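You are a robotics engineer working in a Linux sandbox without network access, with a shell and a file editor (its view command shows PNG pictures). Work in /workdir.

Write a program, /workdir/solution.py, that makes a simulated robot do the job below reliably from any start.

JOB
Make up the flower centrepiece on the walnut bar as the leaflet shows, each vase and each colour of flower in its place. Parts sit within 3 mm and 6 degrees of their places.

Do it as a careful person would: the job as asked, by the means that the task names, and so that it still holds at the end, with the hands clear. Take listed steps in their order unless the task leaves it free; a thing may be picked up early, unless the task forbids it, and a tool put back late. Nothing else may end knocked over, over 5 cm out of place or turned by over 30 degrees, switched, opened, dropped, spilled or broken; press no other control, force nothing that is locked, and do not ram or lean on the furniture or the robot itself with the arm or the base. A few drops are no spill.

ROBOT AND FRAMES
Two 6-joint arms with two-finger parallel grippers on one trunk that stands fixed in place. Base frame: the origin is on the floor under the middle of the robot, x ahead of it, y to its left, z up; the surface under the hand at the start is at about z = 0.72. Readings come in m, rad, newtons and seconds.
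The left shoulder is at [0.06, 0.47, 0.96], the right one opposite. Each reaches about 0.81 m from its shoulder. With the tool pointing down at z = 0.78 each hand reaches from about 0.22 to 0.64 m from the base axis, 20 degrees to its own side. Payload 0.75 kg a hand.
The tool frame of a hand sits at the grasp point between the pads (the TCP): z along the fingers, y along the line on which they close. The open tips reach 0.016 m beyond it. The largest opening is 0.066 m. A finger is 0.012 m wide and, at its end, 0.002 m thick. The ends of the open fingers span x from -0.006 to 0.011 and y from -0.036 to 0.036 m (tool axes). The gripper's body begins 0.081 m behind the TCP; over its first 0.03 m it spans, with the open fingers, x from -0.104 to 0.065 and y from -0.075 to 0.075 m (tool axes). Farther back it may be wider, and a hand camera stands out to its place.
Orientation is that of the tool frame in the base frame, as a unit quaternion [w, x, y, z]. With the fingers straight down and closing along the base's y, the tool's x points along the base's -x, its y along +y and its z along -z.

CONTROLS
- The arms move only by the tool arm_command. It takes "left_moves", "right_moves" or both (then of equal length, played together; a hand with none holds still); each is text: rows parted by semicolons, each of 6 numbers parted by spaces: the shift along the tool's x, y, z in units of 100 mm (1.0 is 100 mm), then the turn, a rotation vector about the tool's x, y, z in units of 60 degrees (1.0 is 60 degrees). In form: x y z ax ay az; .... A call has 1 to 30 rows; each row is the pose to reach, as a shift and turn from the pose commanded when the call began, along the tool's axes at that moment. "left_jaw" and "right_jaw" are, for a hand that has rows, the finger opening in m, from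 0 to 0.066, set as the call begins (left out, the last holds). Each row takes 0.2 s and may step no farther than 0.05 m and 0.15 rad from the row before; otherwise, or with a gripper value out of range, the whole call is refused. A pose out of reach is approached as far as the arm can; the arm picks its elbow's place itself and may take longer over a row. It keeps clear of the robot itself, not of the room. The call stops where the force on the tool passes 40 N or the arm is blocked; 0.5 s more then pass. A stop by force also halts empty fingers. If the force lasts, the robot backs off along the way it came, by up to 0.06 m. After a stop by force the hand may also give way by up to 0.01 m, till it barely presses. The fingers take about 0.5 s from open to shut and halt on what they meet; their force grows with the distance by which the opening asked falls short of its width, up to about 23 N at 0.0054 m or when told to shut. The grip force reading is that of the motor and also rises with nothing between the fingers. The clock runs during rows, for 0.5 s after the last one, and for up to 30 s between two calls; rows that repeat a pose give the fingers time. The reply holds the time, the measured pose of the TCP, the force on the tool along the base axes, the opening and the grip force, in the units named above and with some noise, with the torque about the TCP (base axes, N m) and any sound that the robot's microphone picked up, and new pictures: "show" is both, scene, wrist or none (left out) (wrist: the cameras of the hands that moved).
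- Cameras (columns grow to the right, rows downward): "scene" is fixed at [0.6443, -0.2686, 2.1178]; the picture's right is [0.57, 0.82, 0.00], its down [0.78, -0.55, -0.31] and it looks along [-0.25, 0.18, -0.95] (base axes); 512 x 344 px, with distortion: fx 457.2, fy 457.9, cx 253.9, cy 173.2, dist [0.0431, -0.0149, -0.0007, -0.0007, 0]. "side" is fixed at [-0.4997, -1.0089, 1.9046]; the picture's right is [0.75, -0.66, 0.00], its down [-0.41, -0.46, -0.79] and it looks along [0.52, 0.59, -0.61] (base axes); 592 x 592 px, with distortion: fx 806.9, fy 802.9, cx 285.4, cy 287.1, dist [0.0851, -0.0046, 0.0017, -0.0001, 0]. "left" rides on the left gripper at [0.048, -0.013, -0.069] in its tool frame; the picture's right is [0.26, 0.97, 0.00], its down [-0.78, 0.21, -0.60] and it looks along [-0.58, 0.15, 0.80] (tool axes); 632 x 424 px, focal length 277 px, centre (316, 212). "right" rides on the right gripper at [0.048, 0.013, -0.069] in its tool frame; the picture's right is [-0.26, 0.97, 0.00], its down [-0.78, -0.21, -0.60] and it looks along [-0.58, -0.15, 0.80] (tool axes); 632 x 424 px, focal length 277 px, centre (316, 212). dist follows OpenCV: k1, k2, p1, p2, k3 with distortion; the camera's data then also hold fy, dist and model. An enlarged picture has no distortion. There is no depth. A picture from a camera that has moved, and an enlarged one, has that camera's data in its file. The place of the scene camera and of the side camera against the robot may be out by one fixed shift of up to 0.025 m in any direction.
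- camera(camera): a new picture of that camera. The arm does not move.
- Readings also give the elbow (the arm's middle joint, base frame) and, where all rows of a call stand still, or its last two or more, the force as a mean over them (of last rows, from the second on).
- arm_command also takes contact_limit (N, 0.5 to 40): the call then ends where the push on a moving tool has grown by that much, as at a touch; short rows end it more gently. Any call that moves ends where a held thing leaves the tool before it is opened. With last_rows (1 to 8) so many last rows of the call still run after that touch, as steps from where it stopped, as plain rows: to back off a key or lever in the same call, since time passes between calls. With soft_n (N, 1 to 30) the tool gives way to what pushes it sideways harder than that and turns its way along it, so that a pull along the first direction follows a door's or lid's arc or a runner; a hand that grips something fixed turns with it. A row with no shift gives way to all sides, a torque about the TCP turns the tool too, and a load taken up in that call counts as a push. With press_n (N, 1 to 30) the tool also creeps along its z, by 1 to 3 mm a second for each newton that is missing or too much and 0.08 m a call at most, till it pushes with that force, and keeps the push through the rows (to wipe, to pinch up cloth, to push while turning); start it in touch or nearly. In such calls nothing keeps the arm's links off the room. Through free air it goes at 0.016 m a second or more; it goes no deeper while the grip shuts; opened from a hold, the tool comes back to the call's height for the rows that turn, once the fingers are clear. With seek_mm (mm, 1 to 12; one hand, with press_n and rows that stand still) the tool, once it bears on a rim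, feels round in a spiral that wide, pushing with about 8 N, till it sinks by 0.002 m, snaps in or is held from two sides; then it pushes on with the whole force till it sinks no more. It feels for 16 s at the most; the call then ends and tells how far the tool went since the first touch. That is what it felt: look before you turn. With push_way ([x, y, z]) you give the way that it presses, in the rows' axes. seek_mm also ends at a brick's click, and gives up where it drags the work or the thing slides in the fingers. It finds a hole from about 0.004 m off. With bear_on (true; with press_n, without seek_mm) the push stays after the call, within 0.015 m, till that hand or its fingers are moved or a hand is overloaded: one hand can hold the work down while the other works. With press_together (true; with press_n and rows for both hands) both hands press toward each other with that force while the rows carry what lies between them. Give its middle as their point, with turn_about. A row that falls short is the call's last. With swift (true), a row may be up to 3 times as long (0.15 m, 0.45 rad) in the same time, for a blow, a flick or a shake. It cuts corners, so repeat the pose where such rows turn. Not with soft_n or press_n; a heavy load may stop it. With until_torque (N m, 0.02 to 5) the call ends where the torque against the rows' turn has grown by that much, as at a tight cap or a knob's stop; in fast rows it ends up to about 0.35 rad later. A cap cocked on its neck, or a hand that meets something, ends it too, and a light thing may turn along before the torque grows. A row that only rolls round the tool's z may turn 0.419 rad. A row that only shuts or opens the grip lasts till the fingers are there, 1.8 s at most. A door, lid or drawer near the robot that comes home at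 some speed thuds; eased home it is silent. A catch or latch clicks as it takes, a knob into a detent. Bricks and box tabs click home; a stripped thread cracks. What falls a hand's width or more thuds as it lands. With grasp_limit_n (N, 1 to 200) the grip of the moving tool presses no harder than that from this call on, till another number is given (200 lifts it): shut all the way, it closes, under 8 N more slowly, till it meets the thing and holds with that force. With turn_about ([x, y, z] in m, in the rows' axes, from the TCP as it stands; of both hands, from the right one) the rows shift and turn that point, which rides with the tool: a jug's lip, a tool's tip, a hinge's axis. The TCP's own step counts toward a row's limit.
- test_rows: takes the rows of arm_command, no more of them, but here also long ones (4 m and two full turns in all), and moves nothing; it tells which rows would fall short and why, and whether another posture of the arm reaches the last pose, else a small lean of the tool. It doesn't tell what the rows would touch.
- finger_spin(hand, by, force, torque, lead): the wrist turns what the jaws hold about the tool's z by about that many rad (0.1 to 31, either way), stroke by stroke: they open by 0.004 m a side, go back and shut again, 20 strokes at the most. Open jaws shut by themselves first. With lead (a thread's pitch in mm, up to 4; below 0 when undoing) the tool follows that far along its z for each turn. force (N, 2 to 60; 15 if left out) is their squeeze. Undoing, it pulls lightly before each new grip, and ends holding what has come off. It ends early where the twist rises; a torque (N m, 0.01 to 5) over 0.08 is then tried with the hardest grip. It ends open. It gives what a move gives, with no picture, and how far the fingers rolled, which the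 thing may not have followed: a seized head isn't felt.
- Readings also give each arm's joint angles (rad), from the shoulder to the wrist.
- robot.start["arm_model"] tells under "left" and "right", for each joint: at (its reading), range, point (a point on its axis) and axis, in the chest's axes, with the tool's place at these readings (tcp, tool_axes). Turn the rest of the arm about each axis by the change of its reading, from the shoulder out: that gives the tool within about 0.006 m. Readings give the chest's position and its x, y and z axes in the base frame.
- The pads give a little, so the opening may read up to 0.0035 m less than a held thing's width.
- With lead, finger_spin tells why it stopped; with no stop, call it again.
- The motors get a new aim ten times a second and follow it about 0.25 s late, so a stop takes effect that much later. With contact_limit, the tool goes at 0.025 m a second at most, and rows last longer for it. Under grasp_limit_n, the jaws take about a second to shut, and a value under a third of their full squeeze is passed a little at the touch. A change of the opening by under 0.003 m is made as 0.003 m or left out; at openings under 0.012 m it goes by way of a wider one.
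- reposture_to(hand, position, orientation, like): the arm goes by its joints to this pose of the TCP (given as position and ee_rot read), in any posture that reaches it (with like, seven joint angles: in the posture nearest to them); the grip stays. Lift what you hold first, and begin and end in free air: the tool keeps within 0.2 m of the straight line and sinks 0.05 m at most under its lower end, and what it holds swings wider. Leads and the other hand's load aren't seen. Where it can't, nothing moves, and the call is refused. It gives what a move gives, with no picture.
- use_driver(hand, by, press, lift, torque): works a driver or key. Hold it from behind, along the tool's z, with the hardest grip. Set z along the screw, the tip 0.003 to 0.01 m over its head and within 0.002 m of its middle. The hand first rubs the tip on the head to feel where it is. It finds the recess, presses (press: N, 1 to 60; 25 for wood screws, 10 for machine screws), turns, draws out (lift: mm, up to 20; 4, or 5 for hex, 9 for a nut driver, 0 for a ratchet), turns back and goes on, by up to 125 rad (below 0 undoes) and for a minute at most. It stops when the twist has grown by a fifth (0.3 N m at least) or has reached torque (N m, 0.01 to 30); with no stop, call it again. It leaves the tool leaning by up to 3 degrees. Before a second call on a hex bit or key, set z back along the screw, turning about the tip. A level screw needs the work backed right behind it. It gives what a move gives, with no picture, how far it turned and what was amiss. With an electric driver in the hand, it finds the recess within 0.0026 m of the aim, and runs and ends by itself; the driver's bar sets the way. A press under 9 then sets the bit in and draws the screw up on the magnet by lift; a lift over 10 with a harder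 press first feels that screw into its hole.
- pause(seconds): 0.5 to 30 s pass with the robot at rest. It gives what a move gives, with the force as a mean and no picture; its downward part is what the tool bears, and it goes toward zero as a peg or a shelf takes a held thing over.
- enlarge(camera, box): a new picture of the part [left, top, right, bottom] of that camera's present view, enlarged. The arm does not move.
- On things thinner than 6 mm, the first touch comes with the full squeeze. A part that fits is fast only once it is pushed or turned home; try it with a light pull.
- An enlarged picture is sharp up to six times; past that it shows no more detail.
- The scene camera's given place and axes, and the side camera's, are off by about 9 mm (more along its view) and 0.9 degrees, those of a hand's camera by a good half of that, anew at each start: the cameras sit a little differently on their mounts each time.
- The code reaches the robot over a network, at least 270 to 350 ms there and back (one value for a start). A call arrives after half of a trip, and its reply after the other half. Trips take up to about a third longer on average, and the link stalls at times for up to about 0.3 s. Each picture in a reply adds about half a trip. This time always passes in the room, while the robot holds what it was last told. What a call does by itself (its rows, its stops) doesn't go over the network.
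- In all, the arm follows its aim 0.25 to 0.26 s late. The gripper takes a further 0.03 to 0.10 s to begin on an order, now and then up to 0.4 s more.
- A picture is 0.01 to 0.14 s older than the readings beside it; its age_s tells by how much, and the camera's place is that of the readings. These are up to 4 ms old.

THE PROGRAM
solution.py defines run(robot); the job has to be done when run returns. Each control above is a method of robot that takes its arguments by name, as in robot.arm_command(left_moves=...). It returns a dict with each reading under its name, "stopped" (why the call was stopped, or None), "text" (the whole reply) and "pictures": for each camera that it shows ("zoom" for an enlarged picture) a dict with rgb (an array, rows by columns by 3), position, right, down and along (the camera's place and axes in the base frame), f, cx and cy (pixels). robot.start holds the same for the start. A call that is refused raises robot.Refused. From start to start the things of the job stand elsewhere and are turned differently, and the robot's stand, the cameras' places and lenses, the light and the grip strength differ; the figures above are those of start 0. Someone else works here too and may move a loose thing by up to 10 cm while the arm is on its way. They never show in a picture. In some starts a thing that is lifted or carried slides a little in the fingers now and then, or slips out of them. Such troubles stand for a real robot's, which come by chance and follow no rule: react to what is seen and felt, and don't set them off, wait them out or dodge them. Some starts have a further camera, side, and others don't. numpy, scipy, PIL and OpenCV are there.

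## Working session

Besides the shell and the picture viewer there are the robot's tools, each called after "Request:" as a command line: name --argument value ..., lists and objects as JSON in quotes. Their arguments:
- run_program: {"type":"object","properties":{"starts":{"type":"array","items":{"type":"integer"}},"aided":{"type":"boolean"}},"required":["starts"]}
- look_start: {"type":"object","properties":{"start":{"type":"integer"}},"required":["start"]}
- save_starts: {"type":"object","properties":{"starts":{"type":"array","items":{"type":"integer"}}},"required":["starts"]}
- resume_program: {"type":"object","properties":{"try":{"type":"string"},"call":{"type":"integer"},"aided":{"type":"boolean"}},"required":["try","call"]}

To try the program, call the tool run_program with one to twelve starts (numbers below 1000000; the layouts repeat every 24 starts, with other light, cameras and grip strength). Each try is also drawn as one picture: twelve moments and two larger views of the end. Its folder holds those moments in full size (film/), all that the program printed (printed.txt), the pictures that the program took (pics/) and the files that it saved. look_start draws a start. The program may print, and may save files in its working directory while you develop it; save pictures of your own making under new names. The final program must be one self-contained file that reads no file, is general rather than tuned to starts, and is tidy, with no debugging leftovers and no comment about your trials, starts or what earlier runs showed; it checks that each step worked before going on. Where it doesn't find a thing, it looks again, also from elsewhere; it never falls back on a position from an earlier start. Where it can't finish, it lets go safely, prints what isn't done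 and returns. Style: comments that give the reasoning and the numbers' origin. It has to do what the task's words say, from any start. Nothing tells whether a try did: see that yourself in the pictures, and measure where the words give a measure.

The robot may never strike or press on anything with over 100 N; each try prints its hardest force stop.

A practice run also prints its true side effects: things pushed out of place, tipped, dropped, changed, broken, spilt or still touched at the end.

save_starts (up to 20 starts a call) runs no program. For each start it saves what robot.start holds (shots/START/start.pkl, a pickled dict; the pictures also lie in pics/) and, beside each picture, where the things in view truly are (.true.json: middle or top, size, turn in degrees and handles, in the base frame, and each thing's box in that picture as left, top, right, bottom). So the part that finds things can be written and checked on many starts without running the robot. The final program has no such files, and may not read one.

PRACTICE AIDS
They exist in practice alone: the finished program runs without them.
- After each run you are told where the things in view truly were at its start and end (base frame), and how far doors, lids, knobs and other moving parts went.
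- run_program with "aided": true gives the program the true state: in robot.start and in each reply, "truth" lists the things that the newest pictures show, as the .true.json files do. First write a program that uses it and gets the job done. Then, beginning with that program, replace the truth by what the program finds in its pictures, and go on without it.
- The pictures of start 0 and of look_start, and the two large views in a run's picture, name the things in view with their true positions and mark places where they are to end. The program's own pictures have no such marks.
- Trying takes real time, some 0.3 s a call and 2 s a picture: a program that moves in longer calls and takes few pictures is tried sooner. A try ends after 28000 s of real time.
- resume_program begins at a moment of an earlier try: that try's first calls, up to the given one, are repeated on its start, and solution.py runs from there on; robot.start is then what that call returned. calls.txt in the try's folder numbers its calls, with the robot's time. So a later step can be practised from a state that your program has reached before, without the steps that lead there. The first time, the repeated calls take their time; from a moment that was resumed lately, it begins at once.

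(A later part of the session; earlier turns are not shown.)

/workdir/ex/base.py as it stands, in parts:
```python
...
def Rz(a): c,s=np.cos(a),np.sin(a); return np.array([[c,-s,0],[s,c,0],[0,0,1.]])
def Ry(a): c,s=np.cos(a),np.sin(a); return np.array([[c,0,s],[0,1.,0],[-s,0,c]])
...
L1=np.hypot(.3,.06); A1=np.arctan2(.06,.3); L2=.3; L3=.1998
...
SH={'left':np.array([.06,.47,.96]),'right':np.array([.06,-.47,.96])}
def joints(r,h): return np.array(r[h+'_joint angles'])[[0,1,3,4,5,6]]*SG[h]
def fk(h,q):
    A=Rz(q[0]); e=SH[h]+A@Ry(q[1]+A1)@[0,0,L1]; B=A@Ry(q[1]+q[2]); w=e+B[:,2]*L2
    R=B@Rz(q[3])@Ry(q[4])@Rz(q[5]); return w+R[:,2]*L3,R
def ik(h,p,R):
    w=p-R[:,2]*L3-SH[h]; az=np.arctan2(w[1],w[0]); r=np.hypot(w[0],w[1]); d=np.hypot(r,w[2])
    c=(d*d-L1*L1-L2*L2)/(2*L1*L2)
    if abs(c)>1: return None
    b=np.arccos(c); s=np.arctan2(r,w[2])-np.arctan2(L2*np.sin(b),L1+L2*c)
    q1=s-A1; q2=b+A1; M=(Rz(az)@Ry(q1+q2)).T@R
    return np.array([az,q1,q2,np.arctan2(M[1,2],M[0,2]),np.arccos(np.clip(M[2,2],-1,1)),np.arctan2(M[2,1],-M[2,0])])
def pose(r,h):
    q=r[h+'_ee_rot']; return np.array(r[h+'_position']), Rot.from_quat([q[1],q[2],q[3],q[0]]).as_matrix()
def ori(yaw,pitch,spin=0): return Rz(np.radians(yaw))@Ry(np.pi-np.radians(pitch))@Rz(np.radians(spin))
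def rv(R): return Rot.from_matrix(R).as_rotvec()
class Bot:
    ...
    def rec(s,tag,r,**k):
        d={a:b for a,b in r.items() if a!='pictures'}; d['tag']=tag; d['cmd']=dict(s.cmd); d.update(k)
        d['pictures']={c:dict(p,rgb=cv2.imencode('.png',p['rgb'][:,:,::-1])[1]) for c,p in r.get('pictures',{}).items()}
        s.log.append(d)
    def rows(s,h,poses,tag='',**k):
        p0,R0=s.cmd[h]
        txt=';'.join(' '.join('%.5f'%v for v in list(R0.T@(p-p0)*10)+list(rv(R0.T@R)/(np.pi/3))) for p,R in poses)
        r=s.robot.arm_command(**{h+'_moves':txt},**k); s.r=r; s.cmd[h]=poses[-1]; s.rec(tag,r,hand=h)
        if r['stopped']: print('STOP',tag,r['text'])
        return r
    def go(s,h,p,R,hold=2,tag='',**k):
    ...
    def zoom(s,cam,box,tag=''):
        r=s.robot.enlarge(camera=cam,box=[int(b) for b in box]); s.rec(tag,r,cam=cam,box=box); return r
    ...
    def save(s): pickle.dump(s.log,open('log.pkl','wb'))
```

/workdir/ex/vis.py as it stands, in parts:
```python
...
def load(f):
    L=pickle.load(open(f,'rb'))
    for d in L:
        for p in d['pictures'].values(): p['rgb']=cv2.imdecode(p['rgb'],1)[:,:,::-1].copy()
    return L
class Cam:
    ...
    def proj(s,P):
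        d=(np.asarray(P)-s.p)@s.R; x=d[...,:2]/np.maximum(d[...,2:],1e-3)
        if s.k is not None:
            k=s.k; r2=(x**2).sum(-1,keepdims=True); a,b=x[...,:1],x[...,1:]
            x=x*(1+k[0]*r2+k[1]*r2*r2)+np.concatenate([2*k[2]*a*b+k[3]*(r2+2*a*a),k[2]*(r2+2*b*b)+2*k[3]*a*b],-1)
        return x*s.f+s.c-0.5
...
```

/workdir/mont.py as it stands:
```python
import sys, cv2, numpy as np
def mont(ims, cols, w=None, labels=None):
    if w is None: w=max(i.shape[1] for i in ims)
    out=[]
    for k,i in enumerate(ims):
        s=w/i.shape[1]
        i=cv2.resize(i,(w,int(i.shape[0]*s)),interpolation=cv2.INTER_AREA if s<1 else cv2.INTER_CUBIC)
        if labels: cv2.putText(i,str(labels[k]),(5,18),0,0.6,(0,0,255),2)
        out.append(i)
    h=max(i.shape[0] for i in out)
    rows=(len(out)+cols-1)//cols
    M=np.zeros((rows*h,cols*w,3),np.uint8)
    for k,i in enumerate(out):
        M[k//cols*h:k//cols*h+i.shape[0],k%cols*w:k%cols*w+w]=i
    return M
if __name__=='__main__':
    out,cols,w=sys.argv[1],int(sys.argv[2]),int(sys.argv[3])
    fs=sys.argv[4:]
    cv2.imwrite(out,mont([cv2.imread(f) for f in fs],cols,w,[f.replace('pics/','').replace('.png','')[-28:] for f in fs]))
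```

View /workdir/v/m.png

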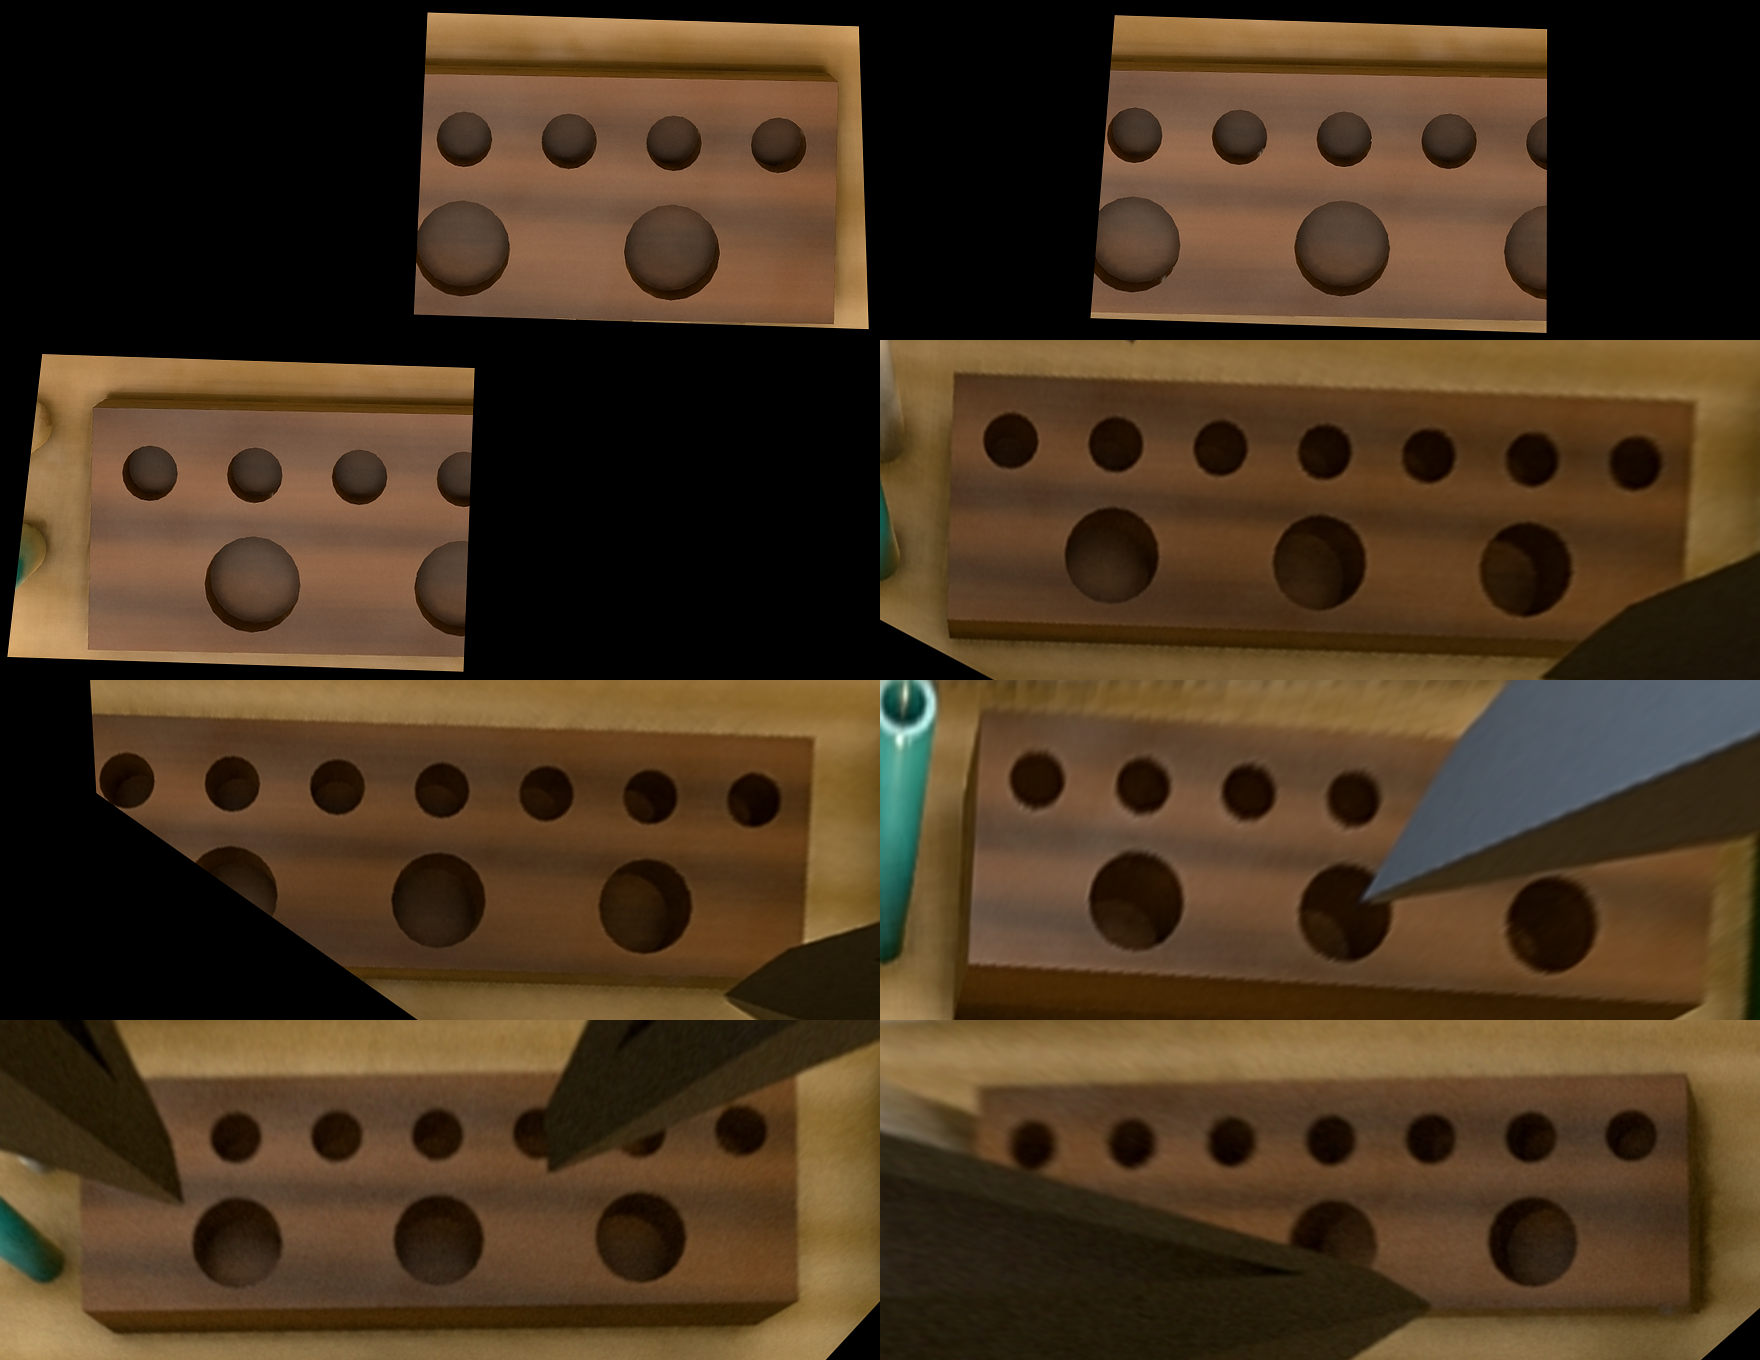

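```bash
cd /workdir; cat >> ex/vis.py <<'E'

G0=dict(pitch=.052,ys=.028,yb=-.025,rs=.0135,rb=.0235,pb=.104,hx=.185,hy=.06)
def bar_model(G=G0):
    P=[];N=[];K=[]
    for k in range(10):
        c,r,n=((np.array([(k-3)*G['pitch'],G['ys'],0]),G['rs'],24) if k<7 else (np.array([(k-8)*G['pb'],G['yb'],0]),G['rb'],36))
        a=np.arange(n)*2*np.pi/n+.05; d=np.stack([np.cos(a),np.sin(a),0*a],1); P.append(c+r*d); N.append(d); K+= [k]*n
    for s in (-1,1):
        t=np.linspace(-.97,.97,50); P.append(np.stack([t*G['hx'],0*t+s*G['hy'],0*t],1)); N.append(np.tile([0,s,0.],(50,1))); K+=[10+(s>0)]*50
        t=np.linspace(-.92,.92,18); P.append(np.stack([0*t+s*G['hx'],t*G['hy'],0*t],1)); N.append(np.tile([s,0,0.],(18,1))); K+=[12+(s>0)]*18
    return np.concatenate(P),np.concatenate(N),np.array(K)
def normals(cam,P,N):
    uv=cam.proj(P); T=np.cross([0,0,1.],N); t=cam.proj(P+T*1e-4)-uv; n=np.stack([t[:,1],-t[:,0]],1); n/=np.linalg.norm(n,axis=1,keepdims=True)+1e-12
    n*=np.sign(((cam.proj(P+N*1e-4)-uv)*n).sum(1))[:,None]; return uv,n
def search(cam,uv,n,w,pol):
    if not hasattr(cam,'g'): cam.g=cv2.GaussianBlur(cam.rgb.astype(np.float32),(0,0),.7)
    s=np.arange(-w-1,w+1.01,.5); t=np.stack([-n[:,1],n[:,0]],1); prof=0
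    for o in (-1,0,1):
        X=(uv[:,None]+n[:,None]*s[None,:,None]+t[:,None]*o).astype(np.float32)
        prof=prof+cv2.remap(cam.g,X[...,0],X[...,1],cv2.INTER_LINEAR,borderMode=cv2.BORDER_REPLICATE)/3
    g=prof[:,2:]-prof[:,:-2]; s=s[1:-1]; m=np.linalg.norm(g,axis=2); m=np.where((pol[:,None]*g.sum(2))<0,0,m)
    sc=m*np.exp(-.5*(s/(w*.8))**2); pk=(m[:,1:-1]>=m[:,2:])&(m[:,1:-1]>m[:,:-2]); i=np.argmax(sc[:,1:-1]*pk,1)+1; j=np.arange(len(i))
    a,b,c=m[j,i-1],m[j,i],m[j,i+1]; d=s[i]+.25*(a-c)/np.minimum(a-2*b+c,-1e-6)
    H,W=cam.rgb.shape[:2]; ok=pk[j,i-1]&(b>1.5)&(uv[:,0]>3)&(uv[:,0]<W-4)&(uv[:,1]>3)&(uv[:,1]<H-4)
    return uv+n*np.clip(d,-w,w)[:,None],ok,b
import copy
def moved(cam,x):
    c=copy.copy(cam); c.p=cam.p+x[:3]; c.R=Rot.from_rotvec(x[3:]).as_matrix()@cam.R; return c
def fit_bar(cam,t,G=G0,coarse=True):
    P,N,K=bar_model(G); R=Rz(np.radians(t['yaw'])); c=np.array([*t['centre'][:2],.75]); Pw=P@R.T+c; Nw=N@R.T; pol=(K<10)*1.
    cam.g=cv2.GaussianBlur(cam.rgb.astype(np.float32),(0,0),.7)
    if coarse:
        lg=np.log(cv2.GaussianBlur(cam.rgb[...,0].astype(np.float32),(0,0),1.5)+10); best=(-1e9,)
        h=K<10; A=Pw[h]+Nw[h]*.004; B=Pw[h]-Nw[h]*.004; sh=np.stack(np.meshgrid(np.arange(-44,45,2),np.arange(-44,45,2)),-1).reshape(-1,1,2)
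        for roll in np.radians(np.arange(-6,7,2)):
          for dz in (-.015,0,.015):
            c2=moved(cam,np.r_[0,0,dz,0,0,roll]); a=(c2.proj(A)[::2]+sh).astype(np.float32); b=(c2.proj(B)[::2]+sh).astype(np.float32)
            v=np.clip(cv2.remap(lg,a[...,0],a[...,1],1,borderMode=1)-cv2.remap(lg,b[...,0],b[...,1],1,borderMode=1),-.3,.3).sum(1)
            i=v.argmax()
            if v[i]>best[0]: best=(v[i],c2,sh[i,0])
        _,c2,s=best; tg=c2.proj(Pw[h])+s; vis=(tg[:,0]>0)&(tg[:,0]<632)&(tg[:,1]>0)&(tg[:,1]<424)
        cam=moved(c2,least_squares(lambda x:np.r_[(moved(c2,x).proj(Pw[h][vis])-tg[vis]).ravel(),x[:3]*1000],np.zeros(6)).x)
    for w in (8,6,4,3,2,2):
        uv,n=normals(cam,Pw,Nw); q,ok,st=search(cam,uv,n,w,pol); wt=np.where(K<10,1,.7)[ok]
        r=least_squares(lambda x:np.r_[((moved(cam,x).proj(Pw[ok])-q[ok])*n[ok]).sum(1)*wt,x*10],np.zeros(6),loss='cauchy',f_scale=w/6); cam=moved(cam,r.x)
    e=((cam.proj(Pw)-q)*n).sum(1); inl=ok&(abs(e)<.8)
    return cam,dict(q=q,n=n,inl=inl,e=e,Pw=Pw,K=K,cov=np.linalg.inv(r.jac.T@r.jac)*.09)
E
cat > ex/a2.py <<'E'
from vis import *
import sys
for run in sys.argv[1:]:
    L=load(f'runs/{run}/log.pkl'); t=L[0]['truth'][0]; out=[];ims=[]
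    for d in L:
        if d['tag']!='view': continue
        h=d['hand']; c0=Cam(d['pictures'][h]); c,I=fit_bar(c0,t); p,R=pose(d,h)
        print(h[0],I['inl'].sum(),'%.2f'%I['e'][I['inl']].std(),np.round(R.T@(c.p-c0.p)*1000,1),np.round(np.degrees(R.T@rv(c.R@c0.R.T)),2),np.round(np.sqrt(np.diag(I['cov']))[:3]*1000,2))
        c.rgb=c.g=c0.rgb=c0.g=None; out.append((h,joints(d,h),p,R,c0,c,I))
    pickle.dump((t,out),open(f'v/{run}.pkl','wb'))
E
python3 ex/a2.py 006_start23; python3 ex/a2.py 006_start8 >/dev/null
```

```text
l 389 0.27 [-4.9  1.8 -0.8] [ 1.07  0.61 -2.22] [0.49 0.38 0.5 ]
l 312 0.26 [-5.   3.1 -1.4] [ 1.24  0.71 -1.9 ] [0.52 0.27 0.31]
l 308 0.26 [-4.2  1.9  1.1] [-0.47  0.76 -2.71] [0.54 0.6  0.77]
l 331 0.26 [-6.4  2.1 -1. ] [-0.06  1.82 -1.99] [0.37 0.58 0.42]
l 365 0.25 [-4.   1.9  0.4] [ 0.59  0.37 -2.6 ] [0.35 0.26 0.35]
l 346 0.28 [-4.   2.8  1.4] [ 0.72 -0.21 -2.58] [0.36 0.16 0.4 ]
l 381 0.27 [-5.3  0.9 -0.2] [ 0.22 -0.58 -2.25] [0.68 0.29 0.85]
l 332 0.24 [-6.6  1.9  0.4] [-0.64  1.64 -2.1 ] [0.23 0.69 0.36]
l 282 0.35 [-5.5  2.3 -0.7] [ 0.35  1.72 -2.05] [0.36 0.36 0.34]
l 365 0.25 [-4.6  0.9 -0.1] [ 0.24  1.18 -2.62] [0.49 0.49 0.79]
l 372 0.27 [-4.2  1.4  0.4] [ 0.73  0.04 -2.45] [0.41 0.22 0.38]
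l 367 0.28 [-4.1  2.4 -0.2] [ 1.42  0.21 -1.88] [0.59 0.25 0.36]
l 408 0.24 [-4.8 -0.  -1.2] [ 0.32  0.86 -2.59] [0.67 0.52 0.97]
l 349 0.23 [-6.6  2.  -0.7] [-0.01  1.75 -1.96] [0.37 0.79 0.45]
l 374 0.33 [-4.2  5.3 -0.1] [ 1.89  0.28 -1.52] [0.72 0.27 0.31]
l 324 0.28 [-5.4  2.2 -1.3] [ 0.79  1.31 -1.86] [0.37 0.3  0.24]
l 394 0.24 [-5.3 -2.3 -3.6] [ 0.38  0.92 -2.57] [1.   0.65 1.32]
l 359 0.26 [-4.9  2.1 -0.6] [ 0.9   0.64 -2.35] [0.4  0.29 0.35]
l 381 0.28 [-3.6  1.4  0.6] [ 0.74 -0.68 -2.03] [0.68 0.19 0.39]
l 386 0.24 [-5.8 -0.3  0.6] [ 0.46 -0.31 -2.35] [0.67 0.4  0.89]
l 341 0.26 [-5.7  2.9 -1.6] [ 0.81  1.37 -1.82] [0.33 0.26 0.29]
l 390 0.26 [-6.8 -0.3 -3.1] [-0.54 -0.45 -1.94] [0.79 0.59 1.24]
r 314 0.35 [ 2.2  3.1 -8.6] [0.02 0.13 0.77] [0.33 0.4  0.31]
r 267 0.34 [  1.4  -1.1 -10.2] [-0.83  0.09  0.96] [0.67 0.3  0.6 ]
r 314 0.35 [ 1.6  2.1 -9.4] [-0.22  0.21  0.7 ] [0.44 0.32 0.24]
r 295 0.30 [  1.8   2.1 -10.3] [-0.01 -0.3   0.93] [0.74 0.54 1.34]
r 259 0.33 [ 1.5  2.5 -9.3] [-0.04  0.1   0.96] [0.49 0.46 0.65]
r 317 0.29 [ 3.8  1.5 -9.1] [-0.12 -0.32  0.88] [0.52 0.43 0.95]
r 299 0.30 [ 3.8  1.6 -6.8] [ 0.11 -0.05  0.83] [0.27 0.72 0.43]
r 227 0.35 [ 2.9  1.  -9.3] [-0.41 -0.1   0.9 ] [0.72 0.37 0.38]
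r 351 0.32 [ 2.3  2.1 -9. ] [-0.11  0.16  0.69] [0.33 0.55 0.41]
r 326 0.32 [ 2.1  1.  -8.5] [0.09 0.04 0.79] [0.23 0.63 0.4 ]
r 257 0.34 [ 4.9  0.4 -5.7] [-0.15 -0.38  0.83] [0.55 0.99 1.04]
r 354 0.33 [ 2.8  1.6 -8.4] [-0.09  0.11  0.61] [0.24 0.52 0.4 ]
r 323 0.34 [  2.6   2.1 -10.8] [ 0.14 -0.22  1.02] [0.63 0.37 1.01]
r 302 0.35 [  1.5   1.2 -10. ] [-0.39  0.15  1.05] [0.56 0.36 0.56]
r 298 0.33 [ 1.4  0.7 -9. ] [-0.44  0.18  0.95] [0.46 0.29 0.34]
r 332 0.33 [ 2.1  1.1 -9.7] [-0.38  0.11  0.89] [0.4  0.36 0.32]
r 324 0.31 [ 2.   2.2 -8.7] [0.14 0.06 0.73] [0.27 0.67 0.44]
r 310 0.29 [ 2.8  2.2 -9.7] [-0.03 -0.28  0.9 ] [0.49 0.37 0.92]
r 290 0.34 [ 2.2  1.2 -9.6] [-0.33 -0.1   1.1 ] [0.53 0.22 0.51]
r 309 0.34 [ 1.8  2.1 -8.3] [0.16 0.07 0.8 ] [0.23 0.46 0.29]
r 314 0.31 [ 2.5  1.4 -9.6] [-0.08 -0.2   0.92] [0.39 0.37 0.65]
r 308 0.32 [ 3.5  0.9 -8.3] [-0.13 -0.02  0.89] [0.23 0.48 0.44]
```

```bash
cd /workdir; cat > ex/a3.py <<'E'
from vis import *
import sys
def torques(h,q):
    # horizontal lever arms of elbow, wrist, hand centre: gravity torque per joint for unit masses
    A=Rz(q[0]); e=A@Ry(q[1]+A1)@[0,0,L1]; B=A@Ry(q[1]+q[2]); w=e+B[:,2]*L2; C=B@Rz(q[3]); D=C@Ry(q[4]); R=D@Rz(q[5]); m=w+R@[-.01,0,.09]
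    g=np.array([0,0,-9.81]); ax=[A[:,2],A[:,1],A[:,1],B[:,2],C[:,1],D[:,2]]; pt=[0*e,0*e,e,w,w,w]
    M=[(e*.7,.8,1),(e+(w-e)*.5,.7,2),(m,.8,5)]
    return np.array([sum(np.cross(c-pt[j],g*ms)@ax[j] for c,ms,top in M if j<=top) for j in range(6)])
def ikq(h,p,R,c0):
    return ik(h,p,R)
for run in sys.argv[1:]:
    t,V=pickle.load(open(f'v/{run}.pkl','rb'))
    for name,use in (('off',0),('off+sag',1),('off+sag+base',2),('+geom',3)):
        keys=['pitch','ys','yb','rs','rb','pb','hx','hy']
        def unpack(x): return x[:3],{'left':x[3:24],'right':x[24:45]},dict((k,G0[k]+(x[45+i] if use>2 and k!='pitch' else 0)) for i,k in enumerate(keys))
        def pred(h,q,p,R,c0,a):
            q=ik(h,p,R); p0,R0=fk(h,q); dq=a[:6].copy()
            if use>0: dq+=np.r_[0,a[12:17]]*torques(h,q)
            p1,R1=fk(h,q+dq); c=copy.copy(c0); c.p=p1+R1@(R0.T@(c0.p-p0)+a[6:9]); c.R=R1@Rot.from_rotvec(a[9:12]).as_matrix()@R0.T@c0.R
            if use>1: c.p=c.p+a[17:20]
            return c
        def res(x,show=False):
            b,A,G=unpack(x); P,N,K=bar_model(G); Pw=P@Rz(np.radians(t['yaw'])+b[2]).T+[t['centre'][0]+b[0],t['centre'][1]+b[1],.75]; o=[]; E=[]
            for h,q,p,R,c0,c,I in V:
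                cp=pred(h,q,p,R,c0,A[h]); i=I['inl']; e=((cp.proj(Pw[i])-I['q'][i])*I['n'][i]).sum(1); o.append(e/.4/3)
                E.append((e.mean(),e.std()))
            if show: print('  per-view rms',np.round(np.array(E)[:,1],2))
            sig=np.r_[[.0005,.0005,.005],np.tile([.03]*6+[.005]*3+[.01]*3+[.02]*5+[.003]*3+[1],2),[.001]*8]
            return np.concatenate(o+[x/sig])
        r=least_squares(res,np.zeros(53),x_scale=.01); b,A,G=unpack(r.x)
        print(run,name,'rms px %.3f'%(np.sqrt(np.mean(r.fun[:-53]**2))*1.2),'bar',b*1000)
        for h in A: print('  ',h[0],'dq deg',np.round(np.degrees(A[h][:6]),2),'cam mm',np.round(A[h][6:9]*1000,1),'deg',np.round(np.degrees(A[h][9:12]),2),'sag',np.round(A[h][12:17]*1000,1),np.round(A[h][17:20]*1000,1))
        if use>2: print({k:round(float(v)*1000,2) for k,v in G.items()}); res(r.x,True)
E
time python3 ex/a3.py 006_start23 006_start8
```

```text
006_start23 off rms px 0.409 bar [-0.5881 -0.6363 -5.8217]
   l dq deg [ 0.23 -0.18 -0.04 -1.18  0.46 -0.96] cam mm [-4.6  3.3  1.6] deg [ 0.04  0.39 -0.09] sag [ 0. -0.  0. -0.  0.] [ 0. -0. -0.]
   r dq deg [-0.22 -0.06  0.05  0.33  0.09  0.64] cam mm [ 3.7  3.3 -8.3] deg [ 0.14 -0.24  0.14] sag [0. 0. 0. 0. 0.] [0. 0. 0.]
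006_start23 off+sag rms px 0.392 bar [-0.9263 -1.0908 -6.2597]
   l dq deg [ 0.18 -0.21  0.15 -1.18  0.48 -0.89] cam mm [-4.3  3.1  2.2] deg [ 0.01  0.28 -0.15] sag [ -0.   -1.    4.5   3.1 -28.8] [-0.  0.  0.]
   r dq deg [-0.22 -0.28  0.12  0.33  0.06  0.67] cam mm [ 3.6  3.1 -8.5] deg [ 0.1  -0.16  0.15] sag [ 0.3  0.5 -1.5 -2.5 -5. ] [0. 0. 0.]
006_start23 off+sag+base rms px 0.391 bar [-0.052  -0.0005 -3.7589]
   l dq deg [ 0.34 -0.28  0.1  -1.18  0.52 -0.9 ] cam mm [-4.5  3.1  1.5] deg [-0.01  0.32 -0.13] sag [  0.   -0.9   2.7   2.  -24. ] [-0.5 -0.1 -1.4]
   r dq deg [-0.06 -0.17  0.15  0.33 -0.01  0.7 ] cam mm [ 4.   3.1 -7.6] deg [ 0.09 -0.23  0.16] sag [ 0.2  0.6  1.2 -1.1 -9.7] [2.4 0.1 2. ]
006_start23 +geom rms px 0.273 bar [-0.0338  0.001  -3.8838]
   l dq deg [ 0.36 -0.29  0.07 -1.18  0.55 -0.84] cam mm [-4.6  3.1  1.1] deg [-0.02  0.33 -0.15] sag [  0.1  -0.9   1.9   1.5 -23.9] [-0.8 -0.3 -2.1]
   r dq deg [-0.08 -0.19  0.1   0.33  0.01  0.69] cam mm [ 3.8  3.1 -8. ] deg [ 0.11 -0.22  0.13] sag [ 0.2  0.8  0.6 -1.4 -6. ] [2.  0.3 1.2]
{'pitch': 52.0, 'ys': 28.12, 'yb': -25.87, 'rs': 13.1, 'rb': 23.15, 'pb': 103.97, 'hx': 184.88, 'hy': 60.0}
  per-view rms [0.21 0.33 0.2  0.26 0.22 0.33 0.23 0.16 0.31 0.19 0.33 0.21 0.19 0.15 0.24 0.24 0.17 0.23 0.24 0.19 0.22 0.19 0.3  0.3  0.22 0.29 0.3  0.22 0.25 0.32 0.23 0.21 0.31 0.18 0.32 0.27 0.3  0.21 0.27
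 0.24 0.26 0.42 0.24 0.21]
006_start8 off rms px 0.429 bar [-2.021   5.9378  1.2854]
   l dq deg [ 0.9   0.54 -0.38 -0.17  3.48 -2.29] cam mm [ 6.9 -4.1 -9.8] deg [-0.03 -0.01 -0.21] sag [-0. -0.  0. -0.  0.] [-0. -0. -0.]
   r dq deg [-0.84 -0.47  0.4   3.85 -0.76  2.41] cam mm [-1.4 -4.6  2.3] deg [0.57 0.06 0.65] sag [0. 0. 0. 0. 0.] [0. 0. 0.]
006_start8 off+sag rms px 0.412 bar [-1.7673  4.2048 -1.654 ]
   l dq deg [ 0.79  0.83 -0.54 -0.14  3.46 -2.23] cam mm [ 6.8 -3.7 -8.9] deg [-0.02 -0.08 -0.2 ] sag [ -0.4  -0.5   0.4   5.5 -23.6] [0. 0. 0.]
   r dq deg [-0.97 -0.74  0.49  3.87 -0.88  2.54] cam mm [-1.7 -5.1  1.4] deg [0.46 0.18 0.57] sag [  0.4   1.1  -4.8  -6.3 -14.6] [0. 0. 0.]
006_start8 off+sag+base rms px 0.398 bar [-0.1562  0.1797 -3.4777]
   l dq deg [ 0.48  0.84 -0.54 -0.16  3.49 -2.22] cam mm [ 6.6 -4.2 -9.1] deg [-0.03 -0.07 -0.31] sag [ -0.4  -0.6  -0.3   3.9 -24.2] [ 4.2 -1.3 -0.6]
   r dq deg [-0.92 -0.37  0.61  3.87 -0.94  2.69] cam mm [-1.7 -5.   2.6] deg [0.42 0.14 0.54] sag [ -0.   -0.2  -3.5  -4.1 -16.3] [ 1.5 -5.2  2.3]
006_start8 +geom rms px 0.323 bar [-0.1434  0.1776 -3.4092]
   l dq deg [ 0.49  0.8  -0.55 -0.16  3.51 -2.18] cam mm [ 6.5 -4.  -9.5] deg [-0.02 -0.05 -0.33] sag [ -0.4  -0.6  -1.1   3.5 -24.8] [ 3.9 -1.4 -1.3]
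   r dq deg [-0.94 -0.39  0.58  3.87 -0.91  2.68] cam mm [-1.8 -5.1  2.1] deg [0.41 0.17 0.52] sag [  0.   -0.1  -3.9  -4.5 -16.5] [ 1.2 -5.   1.6]
{'pitch': 52.0, 'ys': 28.08, 'yb': -25.91, 'rs': 13.3, 'rb': 23.33, 'pb': 104.04, 'hx': 184.95, 'hy': 59.92}
  per-view rms [0.16 0.47 0.51 0.44 0.25 0.35 0.19 0.64 0.5  0.39 0.24 0.35 0.53 0.2  0.26 0.27 0.52 0.19 0.26 0.4  0.25 0.25 0.21 0.22 0.38 0.32 0.24 0.25 0.18 0.16 0.18 0.21 0.17 0.21 0.14 0.23 0.23 0.28 0.46
 0.26 0.19 0.17 0.17 0.27]
real	0m51.249s
user	1m2.520s
sys	0m0.199s
```

```bash
cd /workdir
sed -i 's/yb=-.025,rs=.0135,rb=.0235/yb=-.026,rs=.0133,rb=.0233/' ex/vis.py
cat > ex/e2.py <<'E'
def run(robot):
    b=Bot(robot); t0=time.time()
    park={'left':([.25,.47,1.08],ori(0,10)),'right':([.25,-.47,1.08],ori(0,10))}
    for h in SH: b.go(h,*park[h])
    c=robot.start['pictures']['scene']
    h='left'
    for spin,jaw in ((0,.066),(0,.026),(90,.026),(-90,.026),(170,.026),(170,.0)):
        p=np.array([.62,.0,1.1]); R=ori(-25,90,spin)
        r=b.go(h,p,R,left_jaw=jaw,hold=4)
        d=p-R[:,2]*.08-c['position']; z=d@c['along']; u=c['cx']+c['f']*(d@c['right'])/z; v=c['cy']+c['f']*(d@c['down'])/z
        b.zoom('scene',[u-125,v-100,u+125,v+100],'grip')
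    for p,R in ((np.array([.52,.0,.90]),ori(-45,45)),(np.array([.45,.2,.92]),ori(-30,10))):
        b.go(h,p+[0,0,.05],R); b.go(h,p,R,tag='s0')
        for ax in range(3):
            off=np.zeros(3)
            for st in [1]*8+[-1]*16+[1]*8:
                off[ax]+=st*.001
                b.rows(h,[(p+off,R)],tag='step%d'%ax)
        for i in range(3): b.rec('pause',robot.pause(seconds=2),hand=h)
    print('t',time.time()-t0); b.save()
E
cat ex/base.py ex/e2.py > solution.py
```

```text
(no output)
```

Request:
run_program --starts '[8]'

```text
start 8: the program ran to its end; ended at 265 s after 216 calls; force stops 0; side effects: none; picture: runs/007_start8/film.png
truly, at the start (base frame, m): walnut bar middle [0.488, -0.03, 0.735], turned -102.0 degrees; short bud vase middle [0.463, 0.37, 0.757], turned -74.0 degrees; chrysanthemum middle [0.43, -0.302, 0.795], turned -86.0 degrees; tall bud vase middle [0.584, 0.334, 0.772], turned -65.0 degrees; chrysanthemum middle [0.491, -0.356, 0.795], turned -86.0 degrees; short bud vase middle [0.447, 0.309, 0.757], turned -80.0 degrees; chrysanthemum middle [0.373, -0.305, 0.795], turned -86.0 degrees; tall bud vase middle [0.379, 0.208, 0.772], turned -127.0 degrees; chrysanthemum middle [0.377, -0.363, 0.795], turned -86.0 degrees; short bud vase middle [0.45, 0.262, 0.757], turned -112.0 degrees; chrysanthemum middle [0.548, -0.353, 0.795], turned -86.0 degrees; tall bud vase middle [0.548, 0.205, 0.772], turned -97.0 degrees; chrysanthemum middle [0.544, -0.295, 0.795], turned -86.0 degrees; short bud vase middle [0.462, 0.203, 0.757], turned -103.0 degrees; chrysanthemum middle [0.434, -0.36, 0.795], turned -86.0 degrees; candle cup middle [0.301, 0.007, 0.737], turned -119.0 degrees
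truly, at the end (base frame, m): walnut bar middle [0.488, -0.03, 0.735], turned -102.0 degrees; short bud vase middle [0.463, 0.37, 0.757], turned -74.0 degrees; chrysanthemum middle [0.43, -0.302, 0.795], turned -86.0 degrees; tall bud vase middle [0.584, 0.334, 0.772], turned -65.0 degrees; chrysanthemum middle [0.491, -0.356, 0.795], turned -86.0 degrees; short bud vase middle [0.447, 0.309, 0.757], turned -80.0 degrees; chrysanthemum middle [0.373, -0.305, 0.795], turned -86.0 degrees; tall bud vase middle [0.379, 0.208, 0.772], turned -127.0 degrees; chrysanthemum middle [0.377, -0.363, 0.795], turned -86.0 degrees; short bud vase middle [0.45, 0.262, 0.757], turned -112.0 degrees; chrysanthemum middle [0.548, -0.353, 0.795], turned -86.0 degrees; tall bud vase middle [0.548, 0.205, 0.772], turned -97.0 degrees; chrysanthemum middle [0.544, -0.295, 0.795], turned -86.0 degrees; short bud vase middle [0.462, 0.203, 0.757], turned -103.0 degrees; chrysanthemum middle [0.434, -0.36, 0.795], turned -86.0 degrees; candle cup middle [0.301, 0.007, 0.737], turned -119.0 degrees
t 78.39303541183472
```

```bash
cd /workdir; cat > ex/a4.py <<'E'
from vis import *
import glob
L=load(sorted(glob.glob('runs/*_start8/log.pkl'))[-1])
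for d in L:
    if d['tag'][:2] in('s0','st','pa'):
        if d['tag']=='s0': p0=d['cmd']['left'][0]; k=0
        k+=1
        if k%2==0 and d['tag'][:2]=='st' : continue
        print(d['tag'],d['time'],np.round((d['cmd']['left'][0]-p0)*1000,1),np.round((pose(d,'left')[0]-p0)*1000,1),np.round((joints(d,'left')-ik('left',*d['cmd']['left']))*1000).astype(int),d['left_force'])
ims=[]
for i,d in enumerate(L):
    if d['tag']=='grip':
        p,R=pose(L[i-1],'left'); cam=Cam(d['pictures']['zoom']); ax=1 if abs(R[2,0])>.7 else 0
        A,B=np.meshgrid(np.arange(-.22,.04,.0004),np.arange(-.13,.13,.0004))
        uv=cam.proj(p+A[...,None]*R[:,2]+B[...,None]*R[:,ax]).astype(np.float32)
        im=cv2.remap(cam.rgb,uv[...,0],uv[...,1],cv2.INTER_CUBIC)[:,:,::-1].copy()
        im=(255*(im/255.)**.7).astype(np.uint8)
        for k in range(0,650,50): im[k,::4]=(0,0,255); im[::4,k]=(0,0,255)
        cv2.putText(im,'xy'[ax],(5,60),0,1,(255,0,0),2); ims.append(im)
cv2.imwrite('v/m.png',mont(ims,3))
E
python3 ex/a4.py
```

```text
Traceback (most recent call last):
  File "/workdir/ex/a4.py", line 7, in <module>
    k+=1
    ^
NameError: name 'k' is not defined. Did you mean: 'fk'?
```

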